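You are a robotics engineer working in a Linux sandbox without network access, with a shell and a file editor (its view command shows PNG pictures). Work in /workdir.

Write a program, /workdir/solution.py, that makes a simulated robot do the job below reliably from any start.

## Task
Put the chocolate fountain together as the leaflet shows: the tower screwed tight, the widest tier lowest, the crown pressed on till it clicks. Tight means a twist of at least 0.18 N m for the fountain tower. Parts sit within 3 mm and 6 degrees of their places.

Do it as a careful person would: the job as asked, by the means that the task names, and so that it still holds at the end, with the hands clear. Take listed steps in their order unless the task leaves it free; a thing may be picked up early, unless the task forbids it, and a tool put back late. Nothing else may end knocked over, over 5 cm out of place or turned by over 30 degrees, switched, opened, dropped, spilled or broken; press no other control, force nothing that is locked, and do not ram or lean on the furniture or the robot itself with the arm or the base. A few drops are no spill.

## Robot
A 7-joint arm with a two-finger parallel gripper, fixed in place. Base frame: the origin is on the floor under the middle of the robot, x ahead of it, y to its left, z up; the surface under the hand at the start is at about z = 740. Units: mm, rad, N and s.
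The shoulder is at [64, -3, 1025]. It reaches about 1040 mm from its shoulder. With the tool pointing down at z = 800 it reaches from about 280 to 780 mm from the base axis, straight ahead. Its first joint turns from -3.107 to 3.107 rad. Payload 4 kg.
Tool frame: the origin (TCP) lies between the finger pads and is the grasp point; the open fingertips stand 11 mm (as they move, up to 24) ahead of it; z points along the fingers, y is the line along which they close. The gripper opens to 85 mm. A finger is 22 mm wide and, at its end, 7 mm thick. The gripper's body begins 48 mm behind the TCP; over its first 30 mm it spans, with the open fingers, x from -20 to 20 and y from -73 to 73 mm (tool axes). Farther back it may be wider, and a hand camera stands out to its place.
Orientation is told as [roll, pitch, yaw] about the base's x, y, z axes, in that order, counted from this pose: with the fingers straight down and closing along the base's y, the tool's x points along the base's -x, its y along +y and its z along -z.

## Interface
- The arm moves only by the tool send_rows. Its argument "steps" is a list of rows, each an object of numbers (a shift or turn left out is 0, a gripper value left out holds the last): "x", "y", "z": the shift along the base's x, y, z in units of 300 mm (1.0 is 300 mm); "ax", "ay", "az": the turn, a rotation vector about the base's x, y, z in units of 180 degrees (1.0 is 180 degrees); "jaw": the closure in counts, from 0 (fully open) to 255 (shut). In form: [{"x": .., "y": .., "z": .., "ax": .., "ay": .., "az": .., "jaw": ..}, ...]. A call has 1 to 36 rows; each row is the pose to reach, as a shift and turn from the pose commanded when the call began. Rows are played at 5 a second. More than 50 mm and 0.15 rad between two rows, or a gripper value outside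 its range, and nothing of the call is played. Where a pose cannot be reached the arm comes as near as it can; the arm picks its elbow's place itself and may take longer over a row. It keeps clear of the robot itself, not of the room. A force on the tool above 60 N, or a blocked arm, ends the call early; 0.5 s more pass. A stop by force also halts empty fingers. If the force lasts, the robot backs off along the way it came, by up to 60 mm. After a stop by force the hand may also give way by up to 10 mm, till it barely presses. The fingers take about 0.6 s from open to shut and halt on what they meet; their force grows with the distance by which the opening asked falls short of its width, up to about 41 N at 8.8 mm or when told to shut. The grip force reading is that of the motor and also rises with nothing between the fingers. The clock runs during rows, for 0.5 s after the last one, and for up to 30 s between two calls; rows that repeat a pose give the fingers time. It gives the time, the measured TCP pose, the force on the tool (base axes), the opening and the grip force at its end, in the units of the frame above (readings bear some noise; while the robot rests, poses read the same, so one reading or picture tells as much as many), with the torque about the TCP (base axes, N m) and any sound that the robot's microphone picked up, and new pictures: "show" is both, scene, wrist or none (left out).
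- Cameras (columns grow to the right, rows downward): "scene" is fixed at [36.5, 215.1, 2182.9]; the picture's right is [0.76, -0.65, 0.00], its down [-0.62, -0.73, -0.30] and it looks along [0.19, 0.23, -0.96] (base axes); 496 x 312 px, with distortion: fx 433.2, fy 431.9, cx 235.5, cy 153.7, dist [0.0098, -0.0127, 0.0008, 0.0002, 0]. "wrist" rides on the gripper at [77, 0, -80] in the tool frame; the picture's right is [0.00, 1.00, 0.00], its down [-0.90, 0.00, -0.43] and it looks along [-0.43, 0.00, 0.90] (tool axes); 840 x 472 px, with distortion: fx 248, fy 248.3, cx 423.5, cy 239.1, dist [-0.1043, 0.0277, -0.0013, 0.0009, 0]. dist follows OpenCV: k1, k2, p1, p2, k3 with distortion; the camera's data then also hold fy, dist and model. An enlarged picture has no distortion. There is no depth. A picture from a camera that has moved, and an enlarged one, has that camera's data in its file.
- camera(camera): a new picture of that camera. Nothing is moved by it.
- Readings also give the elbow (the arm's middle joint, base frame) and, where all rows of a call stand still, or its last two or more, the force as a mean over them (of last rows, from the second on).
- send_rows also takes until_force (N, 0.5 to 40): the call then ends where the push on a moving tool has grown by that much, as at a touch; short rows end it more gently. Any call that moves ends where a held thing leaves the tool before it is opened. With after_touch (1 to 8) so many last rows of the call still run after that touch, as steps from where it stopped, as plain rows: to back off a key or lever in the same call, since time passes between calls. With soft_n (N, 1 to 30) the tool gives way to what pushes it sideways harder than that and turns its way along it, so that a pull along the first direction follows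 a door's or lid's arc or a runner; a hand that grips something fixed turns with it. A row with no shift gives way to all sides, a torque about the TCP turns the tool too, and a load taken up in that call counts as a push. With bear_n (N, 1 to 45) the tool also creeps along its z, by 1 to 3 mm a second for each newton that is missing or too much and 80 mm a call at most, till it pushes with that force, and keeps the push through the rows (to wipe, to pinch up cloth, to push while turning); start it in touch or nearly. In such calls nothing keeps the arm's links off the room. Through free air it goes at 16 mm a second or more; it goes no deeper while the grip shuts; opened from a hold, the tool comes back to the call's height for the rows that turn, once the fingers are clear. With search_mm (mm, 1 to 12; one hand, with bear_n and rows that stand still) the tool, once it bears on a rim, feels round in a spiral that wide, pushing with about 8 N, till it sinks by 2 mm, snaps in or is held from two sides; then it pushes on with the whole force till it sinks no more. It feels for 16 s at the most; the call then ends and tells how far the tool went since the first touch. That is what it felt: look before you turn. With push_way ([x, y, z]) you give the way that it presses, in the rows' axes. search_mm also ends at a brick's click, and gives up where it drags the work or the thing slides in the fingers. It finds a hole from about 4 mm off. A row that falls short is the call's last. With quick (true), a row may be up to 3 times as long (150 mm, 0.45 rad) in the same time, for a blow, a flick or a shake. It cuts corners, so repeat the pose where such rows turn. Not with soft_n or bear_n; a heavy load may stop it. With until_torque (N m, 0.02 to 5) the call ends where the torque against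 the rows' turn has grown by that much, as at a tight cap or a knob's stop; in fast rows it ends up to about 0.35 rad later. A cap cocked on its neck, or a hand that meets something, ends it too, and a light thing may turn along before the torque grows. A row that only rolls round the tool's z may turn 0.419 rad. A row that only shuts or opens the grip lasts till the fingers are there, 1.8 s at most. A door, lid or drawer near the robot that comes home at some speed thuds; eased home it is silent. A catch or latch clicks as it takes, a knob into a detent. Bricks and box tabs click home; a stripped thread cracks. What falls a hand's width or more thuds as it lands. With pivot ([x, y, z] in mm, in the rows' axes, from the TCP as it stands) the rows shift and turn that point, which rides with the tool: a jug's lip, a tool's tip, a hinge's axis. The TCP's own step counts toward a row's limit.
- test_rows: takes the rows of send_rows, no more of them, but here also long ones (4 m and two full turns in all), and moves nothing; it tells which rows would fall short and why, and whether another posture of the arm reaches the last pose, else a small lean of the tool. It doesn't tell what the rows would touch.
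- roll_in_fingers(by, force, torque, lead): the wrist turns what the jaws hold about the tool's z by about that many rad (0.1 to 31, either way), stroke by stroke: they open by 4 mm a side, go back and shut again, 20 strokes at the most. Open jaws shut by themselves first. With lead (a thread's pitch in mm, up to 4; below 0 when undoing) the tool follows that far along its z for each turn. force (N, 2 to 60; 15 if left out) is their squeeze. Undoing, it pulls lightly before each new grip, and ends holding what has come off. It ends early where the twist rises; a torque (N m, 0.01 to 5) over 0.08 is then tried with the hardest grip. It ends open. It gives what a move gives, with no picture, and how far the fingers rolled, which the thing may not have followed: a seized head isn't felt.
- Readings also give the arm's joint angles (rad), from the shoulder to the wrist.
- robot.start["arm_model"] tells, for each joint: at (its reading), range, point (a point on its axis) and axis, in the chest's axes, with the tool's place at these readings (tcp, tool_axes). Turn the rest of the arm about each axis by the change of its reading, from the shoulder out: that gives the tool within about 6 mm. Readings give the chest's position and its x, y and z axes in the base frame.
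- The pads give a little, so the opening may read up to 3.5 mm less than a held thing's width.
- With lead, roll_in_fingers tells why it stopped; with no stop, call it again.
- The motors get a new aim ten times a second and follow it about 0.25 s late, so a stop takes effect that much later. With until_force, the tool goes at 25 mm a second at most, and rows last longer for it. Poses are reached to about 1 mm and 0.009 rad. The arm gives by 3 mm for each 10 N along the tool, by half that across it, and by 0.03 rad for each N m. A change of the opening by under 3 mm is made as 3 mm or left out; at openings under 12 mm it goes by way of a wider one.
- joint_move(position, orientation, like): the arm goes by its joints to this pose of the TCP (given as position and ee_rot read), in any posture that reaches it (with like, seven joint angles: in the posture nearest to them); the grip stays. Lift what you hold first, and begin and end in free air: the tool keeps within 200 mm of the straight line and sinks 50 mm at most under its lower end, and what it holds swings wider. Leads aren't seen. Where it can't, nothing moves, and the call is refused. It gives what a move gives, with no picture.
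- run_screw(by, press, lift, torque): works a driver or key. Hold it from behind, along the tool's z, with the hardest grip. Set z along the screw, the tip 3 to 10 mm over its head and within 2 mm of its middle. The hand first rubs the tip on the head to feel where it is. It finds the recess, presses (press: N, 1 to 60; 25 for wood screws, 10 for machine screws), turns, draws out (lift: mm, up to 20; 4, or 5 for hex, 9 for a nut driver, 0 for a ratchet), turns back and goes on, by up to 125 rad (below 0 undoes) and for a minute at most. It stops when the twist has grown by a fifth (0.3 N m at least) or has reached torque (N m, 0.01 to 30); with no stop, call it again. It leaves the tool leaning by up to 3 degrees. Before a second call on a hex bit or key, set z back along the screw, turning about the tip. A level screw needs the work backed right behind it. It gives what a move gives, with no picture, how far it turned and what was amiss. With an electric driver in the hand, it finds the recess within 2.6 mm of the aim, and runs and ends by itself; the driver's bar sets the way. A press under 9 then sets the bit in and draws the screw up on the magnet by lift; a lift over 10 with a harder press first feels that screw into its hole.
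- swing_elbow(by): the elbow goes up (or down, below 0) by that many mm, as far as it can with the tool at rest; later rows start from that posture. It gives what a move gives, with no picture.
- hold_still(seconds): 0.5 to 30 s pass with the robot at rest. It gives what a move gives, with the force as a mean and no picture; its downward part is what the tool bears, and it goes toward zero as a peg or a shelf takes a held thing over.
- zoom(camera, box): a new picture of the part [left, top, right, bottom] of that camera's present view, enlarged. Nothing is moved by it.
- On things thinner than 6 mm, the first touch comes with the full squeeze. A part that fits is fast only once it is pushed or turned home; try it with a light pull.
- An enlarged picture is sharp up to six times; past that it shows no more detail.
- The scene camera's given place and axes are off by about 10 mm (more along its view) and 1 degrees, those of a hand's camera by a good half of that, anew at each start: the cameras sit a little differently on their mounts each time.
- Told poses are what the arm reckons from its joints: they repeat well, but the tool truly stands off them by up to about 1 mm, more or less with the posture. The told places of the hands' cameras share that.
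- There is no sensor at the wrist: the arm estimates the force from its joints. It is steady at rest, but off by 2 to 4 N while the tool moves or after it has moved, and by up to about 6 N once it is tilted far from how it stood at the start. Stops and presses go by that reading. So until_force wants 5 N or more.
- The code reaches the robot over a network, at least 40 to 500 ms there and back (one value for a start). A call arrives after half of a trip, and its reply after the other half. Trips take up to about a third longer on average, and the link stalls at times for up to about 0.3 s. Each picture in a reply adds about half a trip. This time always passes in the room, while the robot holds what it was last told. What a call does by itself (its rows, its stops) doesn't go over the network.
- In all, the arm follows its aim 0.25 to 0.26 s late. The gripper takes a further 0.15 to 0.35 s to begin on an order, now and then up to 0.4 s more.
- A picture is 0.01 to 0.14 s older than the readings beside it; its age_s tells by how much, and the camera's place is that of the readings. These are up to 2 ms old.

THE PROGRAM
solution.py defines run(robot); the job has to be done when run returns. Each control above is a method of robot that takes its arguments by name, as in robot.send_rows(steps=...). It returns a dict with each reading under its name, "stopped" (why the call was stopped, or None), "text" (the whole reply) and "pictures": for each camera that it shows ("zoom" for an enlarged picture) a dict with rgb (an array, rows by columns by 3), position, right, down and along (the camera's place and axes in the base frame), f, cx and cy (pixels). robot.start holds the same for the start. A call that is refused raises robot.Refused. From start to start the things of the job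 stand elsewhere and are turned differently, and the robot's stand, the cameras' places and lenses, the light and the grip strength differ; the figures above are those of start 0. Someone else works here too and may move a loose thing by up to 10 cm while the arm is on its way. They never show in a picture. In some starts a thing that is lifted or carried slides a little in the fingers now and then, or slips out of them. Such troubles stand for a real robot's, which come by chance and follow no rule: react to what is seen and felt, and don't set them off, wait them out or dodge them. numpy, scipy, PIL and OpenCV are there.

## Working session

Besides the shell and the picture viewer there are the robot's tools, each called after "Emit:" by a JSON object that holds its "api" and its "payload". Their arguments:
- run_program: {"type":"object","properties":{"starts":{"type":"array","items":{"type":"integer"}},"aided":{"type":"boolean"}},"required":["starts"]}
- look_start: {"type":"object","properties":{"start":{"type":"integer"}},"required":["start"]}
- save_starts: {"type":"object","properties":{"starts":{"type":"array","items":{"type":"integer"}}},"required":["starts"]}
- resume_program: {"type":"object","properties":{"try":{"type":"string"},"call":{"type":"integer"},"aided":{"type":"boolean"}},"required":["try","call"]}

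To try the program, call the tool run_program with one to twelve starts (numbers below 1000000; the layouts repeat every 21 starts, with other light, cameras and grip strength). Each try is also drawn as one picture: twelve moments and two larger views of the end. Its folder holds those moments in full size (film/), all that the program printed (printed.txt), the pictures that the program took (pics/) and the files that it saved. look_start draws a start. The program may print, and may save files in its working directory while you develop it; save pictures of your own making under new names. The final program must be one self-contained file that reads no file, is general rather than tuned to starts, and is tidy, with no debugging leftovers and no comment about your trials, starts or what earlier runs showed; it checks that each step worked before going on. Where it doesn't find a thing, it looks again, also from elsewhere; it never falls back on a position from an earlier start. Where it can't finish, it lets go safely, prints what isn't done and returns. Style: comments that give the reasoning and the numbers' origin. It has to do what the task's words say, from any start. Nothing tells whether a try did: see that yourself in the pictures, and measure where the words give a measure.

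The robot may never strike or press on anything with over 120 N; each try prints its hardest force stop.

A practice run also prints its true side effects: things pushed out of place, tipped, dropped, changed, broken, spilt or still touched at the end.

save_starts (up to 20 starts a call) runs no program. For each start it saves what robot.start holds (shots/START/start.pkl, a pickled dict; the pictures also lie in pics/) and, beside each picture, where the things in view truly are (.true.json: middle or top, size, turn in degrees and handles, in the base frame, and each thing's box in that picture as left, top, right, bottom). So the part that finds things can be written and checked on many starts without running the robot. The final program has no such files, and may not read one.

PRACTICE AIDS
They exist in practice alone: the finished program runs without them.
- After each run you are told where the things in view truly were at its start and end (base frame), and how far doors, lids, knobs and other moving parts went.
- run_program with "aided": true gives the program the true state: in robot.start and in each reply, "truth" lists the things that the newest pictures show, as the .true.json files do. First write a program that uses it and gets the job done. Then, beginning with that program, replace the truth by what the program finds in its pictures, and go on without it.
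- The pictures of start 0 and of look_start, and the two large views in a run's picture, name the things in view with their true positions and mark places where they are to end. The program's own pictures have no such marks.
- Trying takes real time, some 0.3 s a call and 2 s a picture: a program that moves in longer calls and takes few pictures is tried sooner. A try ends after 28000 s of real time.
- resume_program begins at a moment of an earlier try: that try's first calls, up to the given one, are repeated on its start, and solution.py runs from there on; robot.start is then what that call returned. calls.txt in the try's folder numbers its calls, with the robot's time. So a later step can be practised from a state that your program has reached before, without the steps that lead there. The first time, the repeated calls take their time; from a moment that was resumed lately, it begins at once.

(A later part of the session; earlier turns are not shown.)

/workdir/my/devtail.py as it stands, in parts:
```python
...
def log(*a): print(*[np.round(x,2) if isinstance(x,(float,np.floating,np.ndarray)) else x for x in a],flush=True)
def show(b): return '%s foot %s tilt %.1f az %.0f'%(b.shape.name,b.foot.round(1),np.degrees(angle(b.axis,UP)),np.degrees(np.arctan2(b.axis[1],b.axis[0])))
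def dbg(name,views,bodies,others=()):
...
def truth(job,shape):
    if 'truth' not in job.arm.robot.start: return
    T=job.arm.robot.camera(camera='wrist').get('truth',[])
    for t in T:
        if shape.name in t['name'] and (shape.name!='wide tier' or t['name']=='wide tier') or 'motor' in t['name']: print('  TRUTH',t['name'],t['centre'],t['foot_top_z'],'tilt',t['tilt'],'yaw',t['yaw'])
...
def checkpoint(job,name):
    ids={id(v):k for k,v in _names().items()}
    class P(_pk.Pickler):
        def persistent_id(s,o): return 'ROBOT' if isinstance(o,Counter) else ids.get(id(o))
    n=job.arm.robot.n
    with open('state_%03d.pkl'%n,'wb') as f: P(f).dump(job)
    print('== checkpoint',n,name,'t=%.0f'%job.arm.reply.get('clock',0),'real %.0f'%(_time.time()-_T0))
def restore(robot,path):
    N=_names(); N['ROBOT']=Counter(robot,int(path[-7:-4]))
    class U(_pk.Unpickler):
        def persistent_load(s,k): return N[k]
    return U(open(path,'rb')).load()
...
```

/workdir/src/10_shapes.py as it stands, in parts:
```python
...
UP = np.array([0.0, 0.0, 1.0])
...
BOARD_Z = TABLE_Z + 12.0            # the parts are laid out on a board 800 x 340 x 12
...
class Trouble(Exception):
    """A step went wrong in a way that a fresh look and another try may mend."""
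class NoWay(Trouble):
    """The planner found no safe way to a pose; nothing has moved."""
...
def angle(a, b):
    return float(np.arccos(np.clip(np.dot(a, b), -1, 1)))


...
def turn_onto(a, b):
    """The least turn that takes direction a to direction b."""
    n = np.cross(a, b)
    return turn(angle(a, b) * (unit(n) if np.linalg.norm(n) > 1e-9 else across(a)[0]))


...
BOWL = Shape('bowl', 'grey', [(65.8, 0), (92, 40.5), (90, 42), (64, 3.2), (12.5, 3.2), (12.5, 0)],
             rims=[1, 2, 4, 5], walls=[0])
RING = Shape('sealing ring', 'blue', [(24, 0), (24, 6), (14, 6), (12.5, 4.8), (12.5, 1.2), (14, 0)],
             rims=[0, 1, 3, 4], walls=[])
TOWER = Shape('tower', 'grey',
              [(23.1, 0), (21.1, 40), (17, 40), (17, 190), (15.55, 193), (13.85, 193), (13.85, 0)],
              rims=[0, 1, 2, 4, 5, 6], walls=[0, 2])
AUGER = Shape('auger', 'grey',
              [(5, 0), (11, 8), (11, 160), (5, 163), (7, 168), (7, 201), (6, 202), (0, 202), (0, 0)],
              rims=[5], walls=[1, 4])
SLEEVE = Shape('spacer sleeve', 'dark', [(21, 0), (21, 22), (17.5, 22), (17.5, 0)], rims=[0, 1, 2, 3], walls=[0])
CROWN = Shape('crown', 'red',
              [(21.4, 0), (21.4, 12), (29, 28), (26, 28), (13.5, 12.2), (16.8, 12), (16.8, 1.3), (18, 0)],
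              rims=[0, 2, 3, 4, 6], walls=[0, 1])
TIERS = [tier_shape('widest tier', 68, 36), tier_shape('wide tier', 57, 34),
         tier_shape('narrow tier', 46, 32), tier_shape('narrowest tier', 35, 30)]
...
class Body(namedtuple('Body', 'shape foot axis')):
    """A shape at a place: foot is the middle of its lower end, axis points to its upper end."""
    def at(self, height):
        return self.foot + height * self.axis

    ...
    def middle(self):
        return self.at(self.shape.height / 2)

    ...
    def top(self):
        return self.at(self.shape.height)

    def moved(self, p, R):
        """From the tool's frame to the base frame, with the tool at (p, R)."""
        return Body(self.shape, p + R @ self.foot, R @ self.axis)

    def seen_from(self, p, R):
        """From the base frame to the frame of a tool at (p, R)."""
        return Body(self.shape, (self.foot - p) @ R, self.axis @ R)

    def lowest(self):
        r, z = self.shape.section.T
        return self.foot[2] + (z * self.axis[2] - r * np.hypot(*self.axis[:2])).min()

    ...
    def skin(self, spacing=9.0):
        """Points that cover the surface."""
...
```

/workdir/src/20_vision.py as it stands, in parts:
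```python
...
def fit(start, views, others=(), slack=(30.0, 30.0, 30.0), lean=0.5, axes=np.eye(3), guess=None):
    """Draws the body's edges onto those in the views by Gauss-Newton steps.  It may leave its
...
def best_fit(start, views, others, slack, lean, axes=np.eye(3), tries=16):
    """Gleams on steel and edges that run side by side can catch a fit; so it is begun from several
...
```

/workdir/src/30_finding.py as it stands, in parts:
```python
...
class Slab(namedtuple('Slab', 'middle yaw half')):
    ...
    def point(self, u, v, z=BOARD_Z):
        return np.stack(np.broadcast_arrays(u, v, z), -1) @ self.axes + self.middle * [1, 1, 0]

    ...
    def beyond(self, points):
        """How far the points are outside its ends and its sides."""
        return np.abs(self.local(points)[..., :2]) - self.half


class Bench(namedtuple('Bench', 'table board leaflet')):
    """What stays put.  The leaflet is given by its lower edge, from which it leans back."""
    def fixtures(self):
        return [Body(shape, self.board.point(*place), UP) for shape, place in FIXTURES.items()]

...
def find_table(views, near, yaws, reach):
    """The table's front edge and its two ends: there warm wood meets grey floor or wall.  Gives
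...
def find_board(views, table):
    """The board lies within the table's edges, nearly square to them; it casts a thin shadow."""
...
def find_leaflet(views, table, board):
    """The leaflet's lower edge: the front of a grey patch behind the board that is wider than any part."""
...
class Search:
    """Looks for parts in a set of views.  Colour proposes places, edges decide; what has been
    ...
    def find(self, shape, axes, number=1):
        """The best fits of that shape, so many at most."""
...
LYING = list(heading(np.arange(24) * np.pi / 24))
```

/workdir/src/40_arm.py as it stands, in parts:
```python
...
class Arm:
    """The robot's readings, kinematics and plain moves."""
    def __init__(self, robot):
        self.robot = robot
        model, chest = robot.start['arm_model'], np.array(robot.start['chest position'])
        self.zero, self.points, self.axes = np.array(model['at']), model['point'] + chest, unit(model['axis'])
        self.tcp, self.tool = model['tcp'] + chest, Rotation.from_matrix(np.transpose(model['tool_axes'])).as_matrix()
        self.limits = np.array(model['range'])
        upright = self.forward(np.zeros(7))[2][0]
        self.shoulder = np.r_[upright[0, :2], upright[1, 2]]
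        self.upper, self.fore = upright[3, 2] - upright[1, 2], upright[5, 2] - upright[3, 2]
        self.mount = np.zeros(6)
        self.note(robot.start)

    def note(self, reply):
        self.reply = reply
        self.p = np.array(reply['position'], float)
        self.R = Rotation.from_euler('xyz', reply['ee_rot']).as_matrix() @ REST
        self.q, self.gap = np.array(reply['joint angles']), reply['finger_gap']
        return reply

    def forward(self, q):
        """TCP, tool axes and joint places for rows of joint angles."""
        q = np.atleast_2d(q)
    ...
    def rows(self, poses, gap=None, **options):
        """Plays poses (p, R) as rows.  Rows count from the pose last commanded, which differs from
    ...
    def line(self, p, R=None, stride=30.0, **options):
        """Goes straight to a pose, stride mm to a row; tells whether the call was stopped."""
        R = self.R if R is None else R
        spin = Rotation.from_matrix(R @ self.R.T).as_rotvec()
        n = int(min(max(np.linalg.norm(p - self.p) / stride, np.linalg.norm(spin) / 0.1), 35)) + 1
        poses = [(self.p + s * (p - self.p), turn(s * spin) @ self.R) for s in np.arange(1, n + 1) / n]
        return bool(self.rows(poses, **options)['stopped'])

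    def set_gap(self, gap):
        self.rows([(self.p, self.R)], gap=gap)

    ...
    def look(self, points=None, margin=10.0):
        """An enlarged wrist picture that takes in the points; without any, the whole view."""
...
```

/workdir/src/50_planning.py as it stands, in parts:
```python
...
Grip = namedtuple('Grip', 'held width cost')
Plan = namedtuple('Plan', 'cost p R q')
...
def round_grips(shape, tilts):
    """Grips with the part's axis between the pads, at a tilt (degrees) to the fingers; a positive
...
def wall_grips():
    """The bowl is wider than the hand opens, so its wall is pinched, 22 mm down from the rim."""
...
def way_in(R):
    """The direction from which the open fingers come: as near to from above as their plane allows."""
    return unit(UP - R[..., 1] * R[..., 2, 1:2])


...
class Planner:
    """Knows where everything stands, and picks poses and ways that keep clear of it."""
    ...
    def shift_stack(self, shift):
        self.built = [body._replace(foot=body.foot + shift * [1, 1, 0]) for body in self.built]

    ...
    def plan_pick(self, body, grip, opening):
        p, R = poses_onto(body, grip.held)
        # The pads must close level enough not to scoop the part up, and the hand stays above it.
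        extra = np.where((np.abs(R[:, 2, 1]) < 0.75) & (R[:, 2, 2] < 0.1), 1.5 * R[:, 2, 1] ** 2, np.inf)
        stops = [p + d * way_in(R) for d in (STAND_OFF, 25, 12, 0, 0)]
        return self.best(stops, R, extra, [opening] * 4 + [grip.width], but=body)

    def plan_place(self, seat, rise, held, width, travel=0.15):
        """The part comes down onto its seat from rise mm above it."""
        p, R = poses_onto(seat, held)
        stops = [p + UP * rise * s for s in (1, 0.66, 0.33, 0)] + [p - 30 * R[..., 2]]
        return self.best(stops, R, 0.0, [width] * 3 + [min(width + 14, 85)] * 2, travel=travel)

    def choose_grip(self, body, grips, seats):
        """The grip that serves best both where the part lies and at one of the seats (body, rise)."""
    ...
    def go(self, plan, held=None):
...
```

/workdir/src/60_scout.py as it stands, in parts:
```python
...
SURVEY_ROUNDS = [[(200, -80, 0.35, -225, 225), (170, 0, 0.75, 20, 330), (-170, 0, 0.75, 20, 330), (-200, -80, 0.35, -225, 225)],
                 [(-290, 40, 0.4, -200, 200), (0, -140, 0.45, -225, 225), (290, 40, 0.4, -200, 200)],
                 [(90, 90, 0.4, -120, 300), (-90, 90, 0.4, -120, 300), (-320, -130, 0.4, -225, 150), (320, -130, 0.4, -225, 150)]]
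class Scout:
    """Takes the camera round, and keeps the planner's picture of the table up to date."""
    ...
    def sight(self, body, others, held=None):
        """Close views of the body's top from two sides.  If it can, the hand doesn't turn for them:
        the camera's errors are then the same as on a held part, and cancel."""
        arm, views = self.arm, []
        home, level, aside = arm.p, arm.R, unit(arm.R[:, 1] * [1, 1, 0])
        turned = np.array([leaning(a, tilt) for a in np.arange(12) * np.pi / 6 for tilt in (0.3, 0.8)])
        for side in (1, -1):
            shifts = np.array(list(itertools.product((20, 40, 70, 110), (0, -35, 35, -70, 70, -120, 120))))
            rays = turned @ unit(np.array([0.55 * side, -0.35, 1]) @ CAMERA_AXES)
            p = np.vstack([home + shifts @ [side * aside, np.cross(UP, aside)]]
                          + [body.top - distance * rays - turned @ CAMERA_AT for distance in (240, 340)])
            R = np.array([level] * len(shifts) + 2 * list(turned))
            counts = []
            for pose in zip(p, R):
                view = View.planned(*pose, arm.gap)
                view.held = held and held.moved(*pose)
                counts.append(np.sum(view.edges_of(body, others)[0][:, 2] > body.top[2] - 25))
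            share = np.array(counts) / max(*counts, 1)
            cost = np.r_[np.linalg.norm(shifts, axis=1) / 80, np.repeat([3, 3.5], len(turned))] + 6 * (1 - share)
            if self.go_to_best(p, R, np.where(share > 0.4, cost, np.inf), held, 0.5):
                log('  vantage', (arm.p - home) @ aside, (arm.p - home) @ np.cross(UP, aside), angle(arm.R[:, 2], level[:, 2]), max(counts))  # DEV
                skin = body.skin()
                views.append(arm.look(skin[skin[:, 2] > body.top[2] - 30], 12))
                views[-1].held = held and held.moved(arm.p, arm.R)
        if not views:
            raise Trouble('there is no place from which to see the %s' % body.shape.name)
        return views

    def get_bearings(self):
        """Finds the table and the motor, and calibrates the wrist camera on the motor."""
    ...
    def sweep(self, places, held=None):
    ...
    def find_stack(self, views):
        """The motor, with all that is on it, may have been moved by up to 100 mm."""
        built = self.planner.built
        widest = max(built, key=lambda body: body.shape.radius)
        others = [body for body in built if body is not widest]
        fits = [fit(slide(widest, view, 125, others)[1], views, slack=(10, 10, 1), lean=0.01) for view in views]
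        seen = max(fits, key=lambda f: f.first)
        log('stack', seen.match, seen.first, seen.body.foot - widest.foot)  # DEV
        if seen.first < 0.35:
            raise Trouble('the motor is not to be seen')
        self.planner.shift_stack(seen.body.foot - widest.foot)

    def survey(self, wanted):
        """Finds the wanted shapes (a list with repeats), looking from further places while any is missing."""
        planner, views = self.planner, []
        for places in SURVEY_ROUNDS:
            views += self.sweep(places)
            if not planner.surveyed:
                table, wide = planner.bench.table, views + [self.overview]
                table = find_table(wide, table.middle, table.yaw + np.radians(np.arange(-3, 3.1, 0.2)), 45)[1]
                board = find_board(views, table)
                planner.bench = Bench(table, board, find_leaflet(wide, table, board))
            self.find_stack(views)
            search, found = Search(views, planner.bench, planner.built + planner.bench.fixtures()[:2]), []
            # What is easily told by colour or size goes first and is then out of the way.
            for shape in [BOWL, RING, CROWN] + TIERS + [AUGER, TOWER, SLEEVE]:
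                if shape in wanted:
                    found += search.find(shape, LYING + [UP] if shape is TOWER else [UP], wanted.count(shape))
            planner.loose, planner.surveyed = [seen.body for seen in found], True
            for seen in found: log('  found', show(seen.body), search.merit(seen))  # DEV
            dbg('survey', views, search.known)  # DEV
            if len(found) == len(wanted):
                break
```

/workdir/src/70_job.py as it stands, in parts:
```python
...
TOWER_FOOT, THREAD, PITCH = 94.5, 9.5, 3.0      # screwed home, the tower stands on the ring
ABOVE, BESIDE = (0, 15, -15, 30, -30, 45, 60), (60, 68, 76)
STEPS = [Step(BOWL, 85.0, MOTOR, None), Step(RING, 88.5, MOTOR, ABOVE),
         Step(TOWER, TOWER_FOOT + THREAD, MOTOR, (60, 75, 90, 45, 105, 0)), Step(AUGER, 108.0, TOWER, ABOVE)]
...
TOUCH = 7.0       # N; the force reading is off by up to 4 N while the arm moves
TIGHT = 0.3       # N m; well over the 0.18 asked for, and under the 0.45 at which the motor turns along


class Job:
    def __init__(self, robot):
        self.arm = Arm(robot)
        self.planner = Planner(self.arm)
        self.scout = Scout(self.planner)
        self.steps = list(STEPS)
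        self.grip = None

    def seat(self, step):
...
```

```bash
cd /workdir && cat my/devtail.py my/build.py my/res.py my/x3.py my/dev.py my/resume.txt; ls runs; ls runs/023_start0 | head -50
```

```text
# ---- development helpers
np.set_printoptions(precision=2,suppress=True,linewidth=170)
import time as _time
_T0=_time.time(); _N=[0]
def log(*a): print(*[np.round(x,2) if isinstance(x,(float,np.floating,np.ndarray)) else x for x in a],flush=True)
def show(b): return '%s foot %s tilt %.1f az %.0f'%(b.shape.name,b.foot.round(1),np.degrees(angle(b.axis,UP)),np.degrees(np.arctan2(b.axis[1],b.axis[0])))
def dbg(name,views,bodies,others=()):
    import pickle,os
    os.makedirs('dbg',exist_ok=True)
    _N[0]+=1
    for k,view in enumerate(views):
        im=view.rgb.copy()
        for b in bodies:
            _,uv,_,_=view.edges_of(b,[o for o in list(bodies)+list(others) if o is not b],96)
            for q in uv: cv2.circle(im,tuple(np.round(q*16).astype(int)),12,(0,255,0),-1,cv2.LINE_AA,4)
        cv2.imwrite('dbg/%03d_%s%d.jpg'%(_N[0],name,k),im[...,::-1])
    pk=lambda b:None if b is None else (b.shape.name,b.foot,b.axis)
    pickle.dump(dict(views=[dict(pic=dict(rgb=cv2.imencode('.png',v.rgb)[1],position=v.told_eye,right=v.told_axes[0],down=v.told_axes[1],along=v.told_axes[2],f=v.f,cx=v.centre[0],cy=v.centre[1]),tool=v.tool,gap=v.gap,mount=v.mount.copy(),held=pk(v.held)) for v in views],bodies=[pk(b) for b in bodies],others=[pk(b) for b in others]),open('dbg/%03d_%s.pkl'%(_N[0],name),'wb'))
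    print('    [dbg %03d %s]'%(_N[0],name))
def truth(job,shape):
    if 'truth' not in job.arm.robot.start: return
    T=job.arm.robot.camera(camera='wrist').get('truth',[])
    for t in T:
        if shape.name in t['name'] and (shape.name!='wide tier' or t['name']=='wide tier') or 'motor' in t['name']: print('  TRUTH',t['name'],t['centre'],t['foot_top_z'],'tilt',t['tilt'],'yaw',t['yaw'])
def sound(arm): return [l for l in arm.reply['text'].splitlines() if any(w in l for w in ('sound','heard','click','thud'))]
import pickle as _pk
class Counter:
    def __init__(s,robot,n=0): s._r=robot; s.n=n; s.start=robot.start; s.Refused=robot.Refused
    def __getattr__(s,k):
        f=getattr(s._r,k)
        def g(**kw):
            s.n+=1; return f(**kw)
        return g
def _names():
    d={k:v for k,v in globals().items() if isinstance(v,(type,Shape)) and k not in('tier','Rotation')}
    d.update({'T%d'%i:t for i,t in enumerate(TIERS)}); return d
def checkpoint(job,name):
    ids={id(v):k for k,v in _names().items()}
    class P(_pk.Pickler):
        def persistent_id(s,o): return 'ROBOT' if isinstance(o,Counter) else ids.get(id(o))
    n=job.arm.robot.n
    with open('state_%03d.pkl'%n,'wb') as f: P(f).dump(job)
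    print('== checkpoint',n,name,'t=%.0f'%job.arm.reply.get('clock',0),'real %.0f'%(_time.time()-_T0))
def restore(robot,path):
    N=_names(); N['ROBOT']=Counter(robot,int(path[-7:-4]))
    class U(_pk.Unpickler):
        def persistent_load(s,k): return N[k]
    return U(open(path,'rb')).load()
_run=run
def run(robot): _run(Counter(robot))
import glob,sys
s=''.join(open(f).read() for f in sorted(glob.glob('/workdir/src/*.py')))
if 'final' in sys.argv: s=''.join(l for l in s.splitlines(True) if '# DEV' not in l)
else:
    s+=open('/workdir/my/devtail.py').read()
    for a in sys.argv[1:]: s+='\n'+open(a).read()
compile(s,'solution.py','exec'); open('/workdir/solution.py','w').write(s); print(len(s.splitlines()),'lines')
def run(robot):
    job=restore(robot,open('/workdir/my/resume.txt').read().strip())
    job.run()
def run(robot):
    job=restore(robot,'/workdir/runs/023_start0/state_425.pkl'); arm,planner=job.arm,job.planner; arm.note(robot.start)
    log(arm.p); p,R=job.pose_for(job.seat(job.steps[0])[0])
    arm.line(p+16*UP,R,stride=4); log(arm.p-p); z=0; p0=arm.p.copy()
    def step(dz):
        r=arm.note(arm.robot.send_rows(steps=[dict(z=dz/300)]*3)); log(arm.p-p,r['wrist_force'],sound(arm),r['stopped'],[k for k in r if 'hear' in k]); return sound(arm)
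    for k in range(20):
        if step(-1.2): break
    truth(job,CROWN); print(arm.reply['text'])
    for k in range(8): step(1.0)
    truth(job,CROWN)
# development helpers: loads the sources and draws overlays
import glob,pickle,sys,os,time
for _f in sorted(glob.glob('/workdir/src/*.py')): exec(compile(open(_f).read(),_f,'exec'))
np.set_printoptions(precision=2,suppress=True,linewidth=170)
def draw(view,bodies,others=(),crop=None,col=(0,255,0),im=None):
    im=view.rgb.copy() if im is None else im
    for b in bodies:
        _,uv,_,_=view.edges_of(b,[o for o in list(bodies)+list(others) if o is not b],96)
        for q in uv: cv2.circle(im,tuple(np.round(q*16).astype(int)),10,col,-1,cv2.LINE_AA,4)
    return im
def sheet(ims,cols,name='my/m.png',sc=1):
    ims=[cv2.resize(i,None,fx=sc,fy=sc,interpolation=cv2.INTER_AREA) if sc!=1 else i for i in ims]
    H=max(i.shape[0] for i in ims);W=max(i.shape[1] for i in ims)
    ims=[cv2.copyMakeBorder(i,0,H-i.shape[0],0,W-i.shape[1],0) for i in ims]
    while len(ims)%cols: ims.append(np.zeros_like(ims[0]))
    cv2.imwrite('/workdir/'+name,np.vstack([np.hstack(ims[i:i+cols]) for i in range(0,len(ims),cols)])[...,::-1])
def label(im,t): im=np.ascontiguousarray(im); cv2.putText(im,t,(4,18),0,.6,(255,255,0),2); return im
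def show(b): return '%s foot %s tilt %.1f az %.0f'%(b.shape.name,b.foot.round(1),np.degrees(angle(b.axis,UP)),np.degrees(np.arctan2(b.axis[1],b.axis[0])))
def edge_stats(body,views,others=(),reach=2):
    out={}
    for v in views:
        P,uv,n,lab=v.edges_of(body,others,96)
        if len(uv)<3: continue
        off,st=v.find_steps(uv,n,max(3,int(reach*v.scale(body.middle))))
        d=P-body.foot; rad=unit(d-np.outer(d@body.axis,body.axis))
        G=np.c_[((v.pixel(P+.1*rad)-uv)*n).sum(1),((v.pixel(P+.1*body.axis)-uv)*n).sum(1)]*10
        for l in set(lab): out.setdefault(l,[]).append(np.c_[G,off,st][lab==l])
    for l in sorted(out):
        A=np.vstack(out[l]); x=np.zeros(2)
        for _ in range(20):
            r=A[:,2]-A[:,:2]@x; w=np.minimum(A[:,3],.2)/(1+(r/1.0)**2); x=np.linalg.solve(A[:,:2].T@(A[:,:2]*w[:,None])+1e-2*np.eye(2),A[:,:2].T@(w*A[:,2]))
        print('   edge',l,body.shape.section[l%100],'-> ',body.shape.section[l%100]+x,'n',len(A),'inl %.2f'%np.mean((abs(r)<1.2)&(A[:,3]>.03)),'str %.2f'%np.median(A[:,3]))
SHAPES={'fountain motor':MOTOR,'fountain bowl':BOWL,'sealing ring':RING,'spiral auger':AUGER,'spacer sleeve':SLEEVE,'fountain tower':TOWER,'fountain crown':CROWN,**{t.name:t for t in TIERS}}
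MOUNT0=np.array([8.1,4.45,-5.3,*np.radians([-.11,.28,.1])])
def view_of(z,gap=85,mount=MOUNT0):
    R=np.c_[z['right'],z['down'],z['along']]@CAMERA_AXES; R=Rotation.from_matrix(R).as_matrix()
    return View(z,(np.array(z['position'])-R@CAMERA_AT,R),gap,mount)
def log(*a): print(*[np.round(x,2) if isinstance(x,(float,np.floating,np.ndarray)) else x for x in a])
BY={k.name:k for k in list(SHAPES.values())+list(FIXTURES)}
def load_dbg(f):
    D=pickle.load(open(f,'rb')); B=lambda t:None if t is None else Body(BY[t[0]],t[1],t[2]); V=[]
    for v in D['views']:
        pic=dict(v['pic']); pic['rgb']=cv2.imdecode(pic['rgb'],1); V.append(View(pic,v['tool'],v['gap'],v['mount'])); V[-1].held=B(v['held'])
    return V,[B(t) for t in D['bodies']],[B(t) for t in D['others']]
def dbg(*a): pass
/workdir/runs/022_start0/state_199.pkl
002_start1
003_start0
004_start0
005_start0
006_start1
006_start2
007_start0
008_start0
009_start0
010_start0
011_start0
012_start0
013_start1
013_start2
013_start4
014_start0
014_start10
014_start12
014_start14
014_start16
014_start18
014_start3
014_start5
014_start6
014_start7
014_start8
014_start9
015_start3
016_start0
016_start3
017_start3
018_start0
018_start3
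019_start3
020_start3
021_start3
022_start0
022_start3
023_start0
calls.txt
dbg
film
film.png
pics
printed.txt
solution.py
state_199.pkl
state_231.pkl
state_266.pkl
state_302.pkl
state_333.pkl
state_366.pkl
state_399.pkl
state_425.pkl
state_434.pkl
```

Emit:
{"api": "resume_program", "payload": {"try": "023_start0", "call": 422, "aided": true}}

```text
start 0: the program ran to its end; ended at 880 s after 27 calls; force stops 0; side effects: choc crown is still touched; picture: runs/024_start0/film.png
truly, at the start (base frame, mm): fountain motor middle [261.0, 524.0, 806.0], turned -45.0 degrees; fountain bowl middle [114.0, 788.0, 773.0], turned -45.0 degrees; sealing ring middle [263.0, 719.0, 763.0], turned -45.0 degrees; spiral auger middle [523.0, 456.0, 853.0], turned -45.0 degrees; widest tier middle [85.0, 596.0, 770.0], turned -45.0 degrees; spacer sleeve middle [226.0, 380.0, 763.0], turned 138.0 degrees; wide tier middle [329.0, 344.0, 769.0], turned -45.0 degrees; spacer sleeve middle [611.0, 320.0, 763.0], turned -144.0 degrees; narrow tier middle [-34.0, 688.0, 768.0], turned -45.0 degrees; spacer sleeve middle [543.0, 357.0, 763.0], turned -42.0 degrees; narrowest tier middle [411.0, 243.0, 767.0], turned -45.0 degrees; fountain tower middle [429.0, 513.0, 772.0], turned -118.0 degrees; fountain crown middle [496.0, 197.0, 766.0], turned -34.0 degrees; fountain board middle [275.0, 538.0, 766.0], turned -45.0 degrees
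truly, at the end (base frame, mm): fountain motor middle [261.0, 524.0, 806.0], turned -45.0 degrees; fountain bowl middle [260.0, 524.0, 858.0], turned -22.0 degrees; spiral auger middle [261.0, 523.0, 961.0], turned 97.0 degrees; widest tier middle [261.0, 525.0, 887.0], turned -111.0 degrees; wide tier middle [260.0, 525.0, 928.0], turned 56.0 degrees; narrow tier middle [260.0, 525.0, 969.0], turned -82.0 degrees; narrowest tier middle [261.0, 525.0, 1010.0], turned 73.0 degrees; fountain tower middle [261.0, 524.0, 943.0], turned -143.0 degrees; fountain crown middle [261.0, 524.0, 1042.0], turned 6.0 degrees; fountain board middle [275.0, 539.0, 766.0], turned -45.0 degrees
[ 259.   525.4 1111.9]
[ 0.45 -0.   16.84]
[ 0.25 -0.   15.24] [-0.3, -0.4, -1.3] [] None []
[ 0.25 -0.2  14.24] [0.0, -0.1, -0.7] [] None []
[ 0.35 -0.2  13.04] [-0.4, -0.1, -0.5] [] None []
[ 0.25 -0.   11.54] [-0.6, 0.0, -1.0] [] None []
[ 0.25 -0.   10.44] [-0.5, -0.8, -0.8] [] None []
[ 0.45 -0.    9.44] [-0.5, -0.7, -1.1] [] None []
[ 0.15 -0.    8.44] [-0.4, -0.1, -1.2] [] None []
[ 0.35 -0.    7.14] [-0.6, -0.4, -2.2] [] None []
[0.15 0.1  6.14] [-0.4, -0.6, -2.3] [] None []
[ 0.15 -0.5   3.94] [0.0, -0.1, -2.3] [] None []
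[ 0.05 -0.5   3.24] [-0.3, -0.2, -1.4] [] None []
[ 0.05 -0.5   2.94] [-0.3, -0.4, 1.3] [] None []
[-0.05 -0.5   2.84] [-0.1, -0.5, 3.2] [] None []
[ 0.05 -0.6   2.44] [-0.4, -0.4, 5.0] [] None []
[ 0.05 -0.6   2.24] [-0.5, -0.6, 6.7] [] None []
[ 0.05 -0.8   1.54] [-0.3, -0.2, 7.2] ['heard: snap'] None ['heard']
  TRUTH fountain motor [261.0, 524.0, 806.0] [752.0, 860.0] tilt 0 yaw -45.0
  TRUTH fountain crown [261.0, 524.0, 1042.0] [1028.0, 1056.0] tilt 1 yaw 6.0
clock: 869.5
position: [259.0, 524.3, 1064.8]
ee_rot: [-0.007, -0.269, -0.154]
wrist_force: [-0.3, -0.2, 7.2]
mean force: [-0.41, -0.46, 7.5]
torque: [-0.39, -0.02, 0.05]
finger_gap: 55.9
grip_force: 36.6
joint angles: [1.353, 0.6, 0.0, 0.998, 0.269, 1.534, 1.625]
elbow: [117.1, 231.1, 1372.0]
joints allow a turn about the tool's z of: [5.236, -1.571]
chest position: [0.0, -0.1, 1024.8]
chest axes: [[1.0, 0.0, 0.0001], [0.0, 1.0, 0.0001], [-0.0001, -0.0001, 1.0]]
heard: snap
[ 0.05 -0.8   1.54] [-0.2, 0.4, 5.4] [] None []
[ 0.05 -0.8   1.44] [-0.2, 0.4, 4.1] [] None []
[ 0.25 -0.7   1.44] [0.6, 1.4, 3.2] [] None []
[ 0.25 -0.7   1.44] [0.5, 1.2, 1.0] [] None []
[ 0.25 -0.7   1.44] [0.2, 1.3, -1.8] [] None []
[ 0.35 -0.6   1.54] [0.2, 1.3, -4.8] [] None []
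[ 0.35 -0.6   1.54] [-0.5, 0.8, -8.1] [] None []
[ 0.35 -0.6   1.54] [-1.2, 0.5, -11.1] [] None []
  TRUTH fountain motor [261.0, 524.0, 806.0] [752.0, 860.0] tilt 0 yaw -45.0
  TRUTH fountain crown [261.0, 524.0, 1042.0] [1028.0, 1056.0] tilt 0 yaw 6.0
```

```bash
cd /workdir && cp -r src my/src_v1 && python3 - <<'EOF'
import re
p='src/40_arm.py'; s=open(p).read()
s=s.replace("""        self.mount = np.zeros(6)
        self.note(robot.start)
""","""        self.mount, self.heard = np.zeros(6), ''
        self.note(robot.start)
""")
s=s.replace("""        self.q, self.gap = np.array(reply['joint angles']), reply['finger_gap']
        return reply
""","""        self.q, self.gap = np.array(reply['joint angles']), reply['finger_gap']
        self.heard += str(reply.get('heard', ''))
        if reply.get('heard') or (reply.get('stopped') and 'push' not in reply['stopped']): log('  NOTE', reply['clock'], reply.get('heard'), reply['stopped'], self.p, self.gap)  # DEV
        return reply
""")
open(p,'w').write(s)

p='src/60_scout.py'; s=open(p).read()
a=s.index("    def survey(self, wanted):")
s=s[:a]+'''    def survey(self, wanted):
        """Finds the wanted shapes (a list with repeats), looking from further places while any is missing."""
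        planner, views, found = self.planner, [], []
        for places in SURVEY_ROUNDS:
            views += self.sweep(places)
            if not views:
                continue
            if not planner.surveyed:
                table, wide = planner.bench.table, views + [self.overview]
                table = find_table(wide, table.middle, table.yaw + np.radians(np.arange(-3, 3.1, 0.2)), 45)[1]
                board = find_board(views, table)
                planner.bench = Bench(table, board, find_leaflet(wide, table, board))
            self.find_stack(views)
            search, found = Search(views, planner.bench, planner.built + planner.bench.fixtures()[:2]), []
            # What is easily told by colour or size goes first and is then out of the way.
            for shape in [BOWL, RING, CROWN] + TIERS + [AUGER, TOWER, SLEEVE]:
                if shape in wanted:
                    found += search.find(shape, LYING + [UP] if shape is TOWER else [UP], wanted.count(shape))
            planner.loose, planner.surveyed = [seen.body for seen in found], True
            for seen in found: log('  found', show(seen.body), search.merit(seen))  # DEV
            dbg('survey', views, search.known)  # DEV
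            if len(found) == len(wanted):
                break
'''
s=s.replace("""        built = self.planner.built
        widest =""","""        if not views:
            raise Trouble('there is no place from which to see the motor')
        built = self.planner.built
        widest =""")
open(p,'w').write(s)

p='src/70_job.py'; s=open(p).read()
a=s.index("class Job:")
s=s[:a]+'''SEATED = 3.5      # mm; a part that has caught on something stands higher than this
SETBACKS = 7      # for one part, before the job is given up


class Job:
    def __init__(self, robot):
        self.arm = Arm(robot)
        self.planner = Planner(self.arm)
        self.scout = Scout(self.planner)
        self.steps = list(STEPS)
        self.grip = None            # how the present part lies in the fingers
        self.way_out = None         # the free pose from which the hand went in among things
        self.misses = []            # parts at places where gripping them failed

    def seat(self, step):
        """Where the part is to sit, and from how far above that it is lowered."""
        motor = self.planner.built[0]
        seat = Body(step.shape, motor.at(step.height), UP)
        return seat, max(body.top[2] for body in self.planner.built) + 22 - seat.foot[2]

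    def others(self, but=None):
        planner = self.planner
        return [body for body in planner.loose + planner.built + planner.bench.fixtures() if body is not but]

    # ---- picking up

    def free_spots(self, shape, but=None):
        """The few places on the board where the part would stand with the most room round it."""
        planner, board = self.planner, self.planner.bench.board
        places = board.point(*np.meshgrid(np.arange(-300, 301, 30), np.arange(-120, 121, 30))).reshape(-1, 3)
        places = places[board.beyond(places).max(1) < -shape.radius - 10]
        room = np.min([np.linalg.norm((places - body.at(h))[:, :2], axis=1) - body.shape.radius
                       for body in self.others(but) for h in np.linspace(0, body.shape.height, 5)], 0)
        # The arm is freest some 600 mm from its shoulder.
        merit = np.minimum(room, shape.radius + 70) - 0.1 * np.abs(np.linalg.norm((places - self.arm.shoulder)[:, :2], axis=1) - 600)
        spots = []
        while len(spots) < 3 and room[merit.argmax()] > shape.radius + 10 and np.isfinite(merit.max()):
            spots.append((Body(shape, places[merit.argmax()], UP), 50.0))
            merit[np.linalg.norm(places - spots[-1][0].foot, axis=1) < 100] = -np.inf
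        return spots

    def fetch(self, step):
        """Picks up the part (of the sleeves, the handiest).  Where no grip serves both its place and
        its seat, it is first stood on a free spot."""
        planner, shape = self.planner, step.shape
        bodies = [body for body in planner.loose if body.shape is shape]
        if not bodies:
            raise Trouble('the %s is not to be seen' % shape.name)
        for direct in (True, False):
            grips = list(wall_grips() if shape is BOWL else round_grips(shape, step.tilts if direct else ANY_TILT))
            choices = []
            for body in bodies:
                cost, choice = planner.choose_grip(body, grips, [self.seat(step)] if direct else self.free_spots(shape, body))
                cost += 5 * sum(miss.shape is shape and np.linalg.norm(miss.middle - body.middle) < 15 for miss in self.misses)
                choices.append((cost, choice, body))
            cost, choice, body = min(choices, key=lambda c: c[0])
            if choice is not None:
                break
        else:
            raise Trouble('there is no room to grip the %s' % shape.name)
        log('grip', shape.name, direct, cost, 'tilt', np.degrees(np.arctan2(choice[0].held.axis[0], -choice[0].held.axis[2])), choice[0].held.foot, 'open', choice[1])  # DEV
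        self.take(body, *choice[:3])
        # High enough to come out of the auger's cup, or off the peg.
        self.arm.line(self.arm.p + UP * (60 if shape.height > 100 else 35), stride=12)
        self.way_out = None
        self.check_held()
        if not direct:
            self.set_down()

    def take(self, body, grip, opening, plan):
        """Looks at the part twice on the way in, and shuts the fingers on it."""
        arm, planner = self.arm, self.planner
        arm.set_gap(opening)
        planner.go(plan)
        self.way_out = arm.p, arm.R
        self.misses.append(body)
        seen, views, others = body, [], self.others(body)
        for distance in (22, 0):
            views.append(arm.look(seen.skin(), 14))
            result = best_fit(seen, views, others, slack=(4, 4, 2), lean=0.05)
            log('  seen', show(result.body), 'moved', result.body.middle - seen.middle, result.match, result.first)  # DEV
            dbg('take', views[-1:], [result.body], others)  # DEV
            seen = result.body
            if result.match < 0.4:
                raise Trouble('the %s is no longer where it was' % body.shape.name)
            R = turn_onto(body.axis, seen.axis) @ plan.R
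            p = seen.foot - R @ grip.held.foot
            if arm.line(p + distance * way_in(R), R, stride=10 if distance else 3, until_force=TOUCH):
                log('  touch', arm.reply['stopped'], arm.p - p, arm.reply['wrist_force'])  # DEV
                if distance or np.linalg.norm(arm.p - p) > 3:
                    raise Trouble('the fingers met something on their way to the %s' % body.shape.name)
        # The rubber ring has to stay round to pass the stud, so it is squeezed only lightly.
        arm.set_gap(grip.width - 2 if body.shape is RING else 0)
        log('  gap', arm.gap, arm.reply['grip_force'], arm.reply['wrist_force'])  # DEV
        self.grip = grip._replace(held=seen.seen_from(arm.p, arm.R))
        planner.loose = [other for other in planner.loose if other is not body]
        self.check_held()
        self.misses.pop()

    def holds(self):
        """The pads give, so the opening reads up to 3.5 mm short; but not under the ring's light squeeze."""
        if self.grip is None:
            return False
        least = self.grip.width - (1 if self.grip.held.shape is RING else 6)
        return max(least, 1.5) < self.arm.gap < self.grip.width + 4

    def check_held(self):
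        if not self.holds():
            raise Trouble('the %s is not in the fingers' % self.grip.held.shape.name)

    def measure_held(self):
        """The part settles, and may slide or swivel between the pads, but it stays midway between
        them.  Gives how far its foot has strayed since it was last measured."""
        arm, built = self.arm, self.planner.built
        self.check_held()
        view = arm.look(self.grip.held.moved(arm.p, arm.R).skin(), 12)
        body = self.grip.held.moved(arm.p, arm.R)
        seen = best_fit(body, [view], built, slack=(3, 2, 3), lean=(0.03, 0.08, 0.03), axes=arm.R)
        if seen.match < 0.6:
            wider = best_fit(body, [view], built, slack=(9, 2, 9), lean=(0.05, 0.3, 0.05), axes=arm.R, tries=40)
            log('  wider', seen.match, wider.match)  # DEV
            seen = wider if wider.match > seen.match + 0.08 else seen
        held = seen.body.seen_from(arm.p, arm.R)
        log('  held', held.foot - self.grip.held.foot, np.degrees(np.cross(self.grip.held.axis, held.axis)), 'y', held.middle[1], held.axis[1], seen.match, seen.first)  # DEV
        dbg('held', [view], [seen.body], self.planner.built)  # DEV
        if seen.match < 0.3:
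            raise Trouble('the %s lies askew in the fingers' % body.shape.name)
        self.grip = self.grip._replace(held=held)
        return np.linalg.norm(seen.body.foot - body.foot)

    # ---- putting on

    def pose_for(self, seat):
        """The pose nearest to the present one at which the held part would sit there."""
        R = turn_onto(self.arm.R @ self.grip.held.axis, seat.axis) @ self.arm.R
        return seat.foot - R @ self.grip.held.foot, R

    def carry_to(self, seats):
        """Takes the part to rise mm over the handiest of the seats (body, rise), and gives that one."""
        planner = self.planner
        self.measure_held()
        for _ in range(3):
            plans = [(planner.plan_place(*seat, self.grip.held, self.grip.width), seat) for seat in seats]
            if not plans:
                raise NoWay('there is no free place on the board')
            plan, seat = min(plans, key=lambda p: p[0].cost)
            planner.go(plan, self.grip.held)
            if self.measure_held() < 5:
                break
        return seat

    def lower(self, p, R, height):
        """Down to the pose and on till something is felt; slowly where the part meets its guide
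        and its seat, as a stop takes a quarter of a second."""
        for above, stride in ((max(height - 38, 14), 2), (14, 5), (-6, 1.5)):
            if self.arm.p[2] - p[2] > above + 2 and self.arm.line(p + above * UP, R, stride=stride, until_force=TOUCH):
                log('  down', self.arm.reply['stopped'][:30], self.arm.p - p, self.arm.reply['wrist_force'], self.arm.reply['torque'])  # DEV
                return
        log('  down NO TOUCH', self.arm.p - p, self.arm.reply['wrist_force'])  # DEV

    def let_go(self):
        """Opens and draws back.  The part counts as loose until it is seen to sit."""
        arm = self.arm
        self.planner.loose.append(self.grip.held.moved(arm.p, arm.R))
        arm.set_gap(min(self.grip.width + 14, 85))
        self.grip = None
        arm.line(arm.p - 45 * arm.R[:, 2], stride=12)
        self.way_out = None

    def set_down(self):
        """Stands the held part on a free spot of the board."""
        spot, rise = self.carry_to(self.free_spots(self.grip.held.shape))
        p, R = self.pose_for(spot)
        self.way_out = p + rise * UP, R
        self.lower(p, R, rise)
        self.let_go()

    def sight_guide(self, step):
        """Measures where the stud or the tower stands, and comes back."""
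        arm, planner = self.arm, self.planner
        guide = next(body for body in planner.built if body.shape is step.guide)
        rest = [body for body in planner.built if body is not guide]
        home = Plan(0, arm.p, arm.R, arm.q)
        views = self.scout.sight(guide, rest, self.grip.held)
        seen = best_fit(guide, views, rest, slack=(3, 3, 1.5), lean=0.005)
        log('  guide', seen.body.top - guide.top, seen.match, seen.first)  # DEV
        dbg('guide', views, [seen.body], rest)  # DEV
        if seen.match < 0.35:
            raise Trouble('the motor is no longer where it was')
        planner.shift_stack(seen.body.top - guide.top)
        planner.go(home, self.grip.held)

    def put_on(self, step):
        """Threads the held part onto its guide.  It is let go only once it is felt to touch at its
        seat's height; if it catches higher up, it is lifted, measured anew and then felt in."""
        arm = self.arm
        self.carry_to([self.seat(step)])
        self.sight_guide(step)
        seat, rise = self.seat(step)
        arm.heard = ''
        for attempt in range(3):
            self.measure_held()
            p, R = self.pose_for(seat)
            self.way_out = p + rise * UP, R
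            arm.line(p + (rise - 8) * UP, R, stride=4)
            truth(self, step.shape)  # DEV
            self.lower(p, R, rise)
            if attempt and arm.p[2] - p[2] > SEATED and self.holds():
                arm.rows([(arm.p, arm.R)] * 5, bear_n=9, search_mm=4, push_way=[0, 0, -1])
                log('  search', arm.reply['stopped'], arm.p - p)  # DEV
                self.lower(np.r_[arm.p[:2], p[2]], arm.R, arm.p[2] - p[2])
            self.measure_held()
            off = self.grip.held.moved(arm.p, arm.R).foot - seat.foot
            log('  part off', off, 'tilt', np.degrees(angle(arm.R @ self.grip.held.axis, UP)))  # DEV
            if abs(off[2]) < SEATED and np.hypot(*off[:2]) < 5:
                if step.shape is CROWN:
                    self.press_home()
                return self.let_go()
            truth(self, step.shape)  # DEV
            arm.line(self.way_out[0] * UP + arm.p * (1 - UP), stride=5)
        raise Trouble('the %s does not go down to its seat' % step.shape.name)

    def press_home(self):
        """Each further mm adds 3 N.  The crown clicks under 10 N, and slides in the fingers from 25."""
        arm = self.arm
        for _ in range(7):
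            if 'snap' in arm.heard or 'click' in arm.heard:
                return
            arm.rows([(arm.p - 1.2 * UP, arm.R)] * 3)
            log('  press', arm.reply['wrist_force'], arm.heard)  # DEV
        raise Trouble('the crown does not click')

    def screw_home(self, tower):
        """The tower stands on its thread's start; it is taken anew from above and turned till it is tight."""
        arm, grip = self.arm, Grip(Body(TOWER, UP * (TOWER.height - 12), -UP), 33.6, 0)
        self.take(tower, grip, 60, self.planner.plan_pick(tower, grip, 60))
        tight = False
        for _ in range(5):
            arm.note(arm.robot.roll_in_fingers(by=10, force=25, torque=TIGHT, lead=PITCH))
            log('  rolled', arm.reply['fingers rolled'], arm.reply['stopped'], arm.p)  # DEV
            tight = 'torque' in (arm.reply['stopped'] or '')
            if tight:
                break
        self.let_go()
        if not tight:
            raise Trouble('the tower does not get tight')

    def find_on_stack(self, step, views):
        """The part, if it is on the stack's axis, at its seat or caught higher up."""
        planner, (seat, rise) = self.planner, self.seat(step)
        seen = best_fit(seat, views, planner.built, slack=(1.5, 1.5, 5), lean=0.03, tries=8)
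        if seen.match < 0.55:
            seen = max([seen] + [fit(seat._replace(foot=seat.foot + h * UP), views, planner.built, (3, 3, 3), 0.08)
                                 for h in np.arange(-THREAD, rise - 15, 4)], key=lambda f: f.match)
        log('  on stack', seen.body.foot - seat.foot, np.degrees(angle(seen.body.axis, UP)), seen.match, seen.first)  # DEV
        dbg('check', views, [seen.body], planner.built)  # DEV
        truth(self, step.shape)  # DEV
        return seen.body if seen.match > 0.4 else None

    def confirm(self, step, views):
        """Tells whether the part is seen on the stack, and ticks it off if it sits as it should."""
        planner, seat = self.planner, self.seat(step)[0]
        planner.loose = [body for body in planner.loose if np.hypot(*(body.foot - seat.foot)[:2]) > 30]
        body = self.find_on_stack(step, views)
        if body is None:
            return False
        planner.loose.append(body)
        if step.shape is TOWER and body.foot[2] < seat.foot[2] + SEATED:
            self.screw_home(body)
            seat = seat._replace(foot=seat.foot - THREAD * UP)
            views = self.scout.sight(seat, planner.built)
            body = self.find_on_stack(step._replace(height=TOWER_FOOT), views)
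        if body is not None and abs(body.foot[2] - seat.foot[2]) < SEATED and (step.shape is not CROWN or 'snap' in self.arm.heard):
            planner.loose.pop()
            planner.built.append(seat)
            self.steps.pop(0)
        return True

    # ---- the whole

    def advance(self):
        step = self.steps[0]
        if self.grip is None:
            self.fetch(step)
        if self.grip is not None:
            self.put_on(step)
            if not self.confirm(step, [self.arm.look(self.seat(step)[0].skin(), 14)]):
                raise Trouble('the %s did not stay on its seat' % step.shape.name)

    def back_off(self):
        """Out from among things by the way that the hand came, with the fingers open unless they hold."""
        arm = self.arm
        if self.grip is not None and not self.holds():
            arm.set_gap(min(max(self.grip.width, arm.gap) + 14, 85))
            self.grip = None
        pose, self.way_out = self.way_out, None
        if pose is not None:
            arm.line(*pose, stride=6, until_force=20)

    def take_stock(self, setbacks):
        """After a setback nothing is taken for granted: the stack and the parts are found anew."""
        planner, scout, step = self.planner, self.scout, self.steps[0]
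        if not planner.built:
            scout.get_bearings()
        if self.grip is not None:
            scout.find_stack(scout.sweep(SURVEY_ROUNDS[0], self.grip.held))
            if setbacks > 1:
                self.set_down()
            return
        self.arm.set_gap(85)
        if planner.surveyed:
            scout.find_stack(scout.sweep(SURVEY_ROUNDS[0][::3]))
            self.confirm(step, scout.sight(self.seat(step)[0], planner.built))
        if self.steps:
            caught = [body for body in planner.loose if body.lowest() > BOARD_Z + 60]
            wanted = [step.shape for step in self.steps]
            scout.survey(wanted[len(caught):])
            planner.loose += caught

    def run(self, sure=False):
        setbacks, left = 0, len(self.steps)
        while self.steps and setbacks < SETBACKS:
            try:
                checkpoint(self, self.steps[0].shape.name, sure)  # DEV
                if not sure:
                    self.back_off()
                    self.take_stock(setbacks)
                    sure = True
                else:
                    self.advance()
            except (Trouble, self.arm.robot.Refused) as trouble:
                print('Setback: %s.' % trouble)
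                truth(self, None)  # DEV
                setbacks, sure = setbacks + 1, False
            if len(self.steps) < left:
                setbacks, left = 0, len(self.steps)
        self.finish()

    def finish(self):
        """Leaves nothing in the fingers and the hand clear, and tells what is not done."""
        try:
            self.back_off()
            if self.grip is not None:
                self.set_down()
            if self.planner.surveyed:
                self.scout.sweep(SURVEY_ROUNDS[0][:1])
        except (Trouble, self.arm.robot.Refused) as trouble:
            print('Could not draw back: %s.' % trouble)
        checkpoint(self, 'end', True)  # DEV
        print('Not done: ' + ', '.join(step.shape.name for step in self.steps) if self.steps else 'The fountain is together.')


def run(robot):
    Job(robot).run()
'''
s=s.replace("ABOVE, BESIDE = (0, 15, -15, 30, -30, 45, 60), (60, 68, 76)","ABOVE, BESIDE = (0, 15, -15, 30, -30, 45, 60), (60, 68, 76)\nANY_TILT = ABOVE + (-45, 75)")
s=s.replace("turns along\n\n\nSEATED","turns along\nSEATED")
open(p,'w').write(s)

p='my/devtail.py'; s=open(p).read()
s=s.replace("""        if shape.name in t['name'] and (shape.name!='wide tier' or t['name']=='wide tier') or 'motor' in t['name']: print""","""        if shape is None or shape.name in t['name'] and (shape.name!='wide tier' or t['name']=='wide tier') or 'motor' in t['name']: print""")
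s=s.replace("def checkpoint(job,name):\n","def checkpoint(job,name,sure=True):\n    job._sure=sure\n")
s=s.replace("def log(*a): print(","def log(*a): print(")
open(p,'w').write(s)
open('my/res.py','w').write("""def run(robot):
    job=restore(robot,open('/workdir/my/resume.txt').read().strip())
    job.run(job._sure)
""")
EOF
grep -n "stopped" runs/023_start0/printed.txt | head -3; grep -n "down" runs/023_start0/printed.txt | head; python3 my/build.py
```

```text
23:  down stopped in row 30: the force o [-1.17 -0.45  0.65] [-2.6, -0.5, 3.4] [-0.27, 0.06, 0.09] []
52:  down stopped in row 29: the force o [0.2  0.14 0.72] [0.8, 1.3, 1.4] [-0.22, -0.06, 0.17] []
81:  down stopped in row 23: the force o [-0.09 -0.03  0.44] [1.5, -0.8, 2.6] [-0.1, 0.02, 0.13] []
23:  down stopped in row 30: the force o [-1.17 -0.45  0.65] [-2.6, -0.5, 3.4] [-0.27, 0.06, 0.09] []
52:  down stopped in row 29: the force o [0.2  0.14 0.72] [0.8, 1.3, 1.4] [-0.22, -0.06, 0.17] []
81:  down stopped in row 23: the force o [-0.09 -0.03  0.44] [1.5, -0.8, 2.6] [-0.1, 0.02, 0.13] []
110:  down stopped in row 22: the force o [-0.66  0.52  0.89] [0.4, -1.4, 1.6] [0.06, 0.08, -0.02] []
139:  down stopped in row 17: the force o [-0.56  0.23  0.06] [1.8, -1.5, 2.7] [-0.13, 0.09, 0.17] []
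169:  down stopped in row 15: the force o [-0.1   0.14  1.07] [0.3, 0.5, 1.6] [-0.19, -0.11, -0.22] []
196:  down stopped in row 10: the force o [ 0.35 -0.51  1.04] [-1.0, 0.9, -1.9] [-0.21, -0.25, 0.05] ['heard: snap']
1694 lines
```

```bash
cd /workdir && python3 - <<'EOF'
p='src/40_arm.py'; s=open(p).read()
s=s.replace("'push' not in reply['stopped']","'the force o' not in reply['stopped']")
open(p,'w').write(s)
p='src/70_job.py'; s=open(p).read()
s=s.replace("""        # High enough to come out of the auger's cup, or off the peg.
        self.arm.line(self.arm.p + UP * (60 if shape.height > 100 else 35), stride=12)
""","""        # High enough to come out of the auger's cup, or off the stack if it had caught there.
        seat, rise = self.seat(step)
        lift = rise - (body.foot - seat.foot)[2] if np.hypot(*(body.foot - seat.foot)[:2]) < 15 else 0
        self.arm.line(self.arm.p + UP * max(lift, 60 if shape.height > 100 else 35), stride=12)
""")
open(p,'w').write(s)
EOF
python3 my/build.py
```

```text
1696 lines
```

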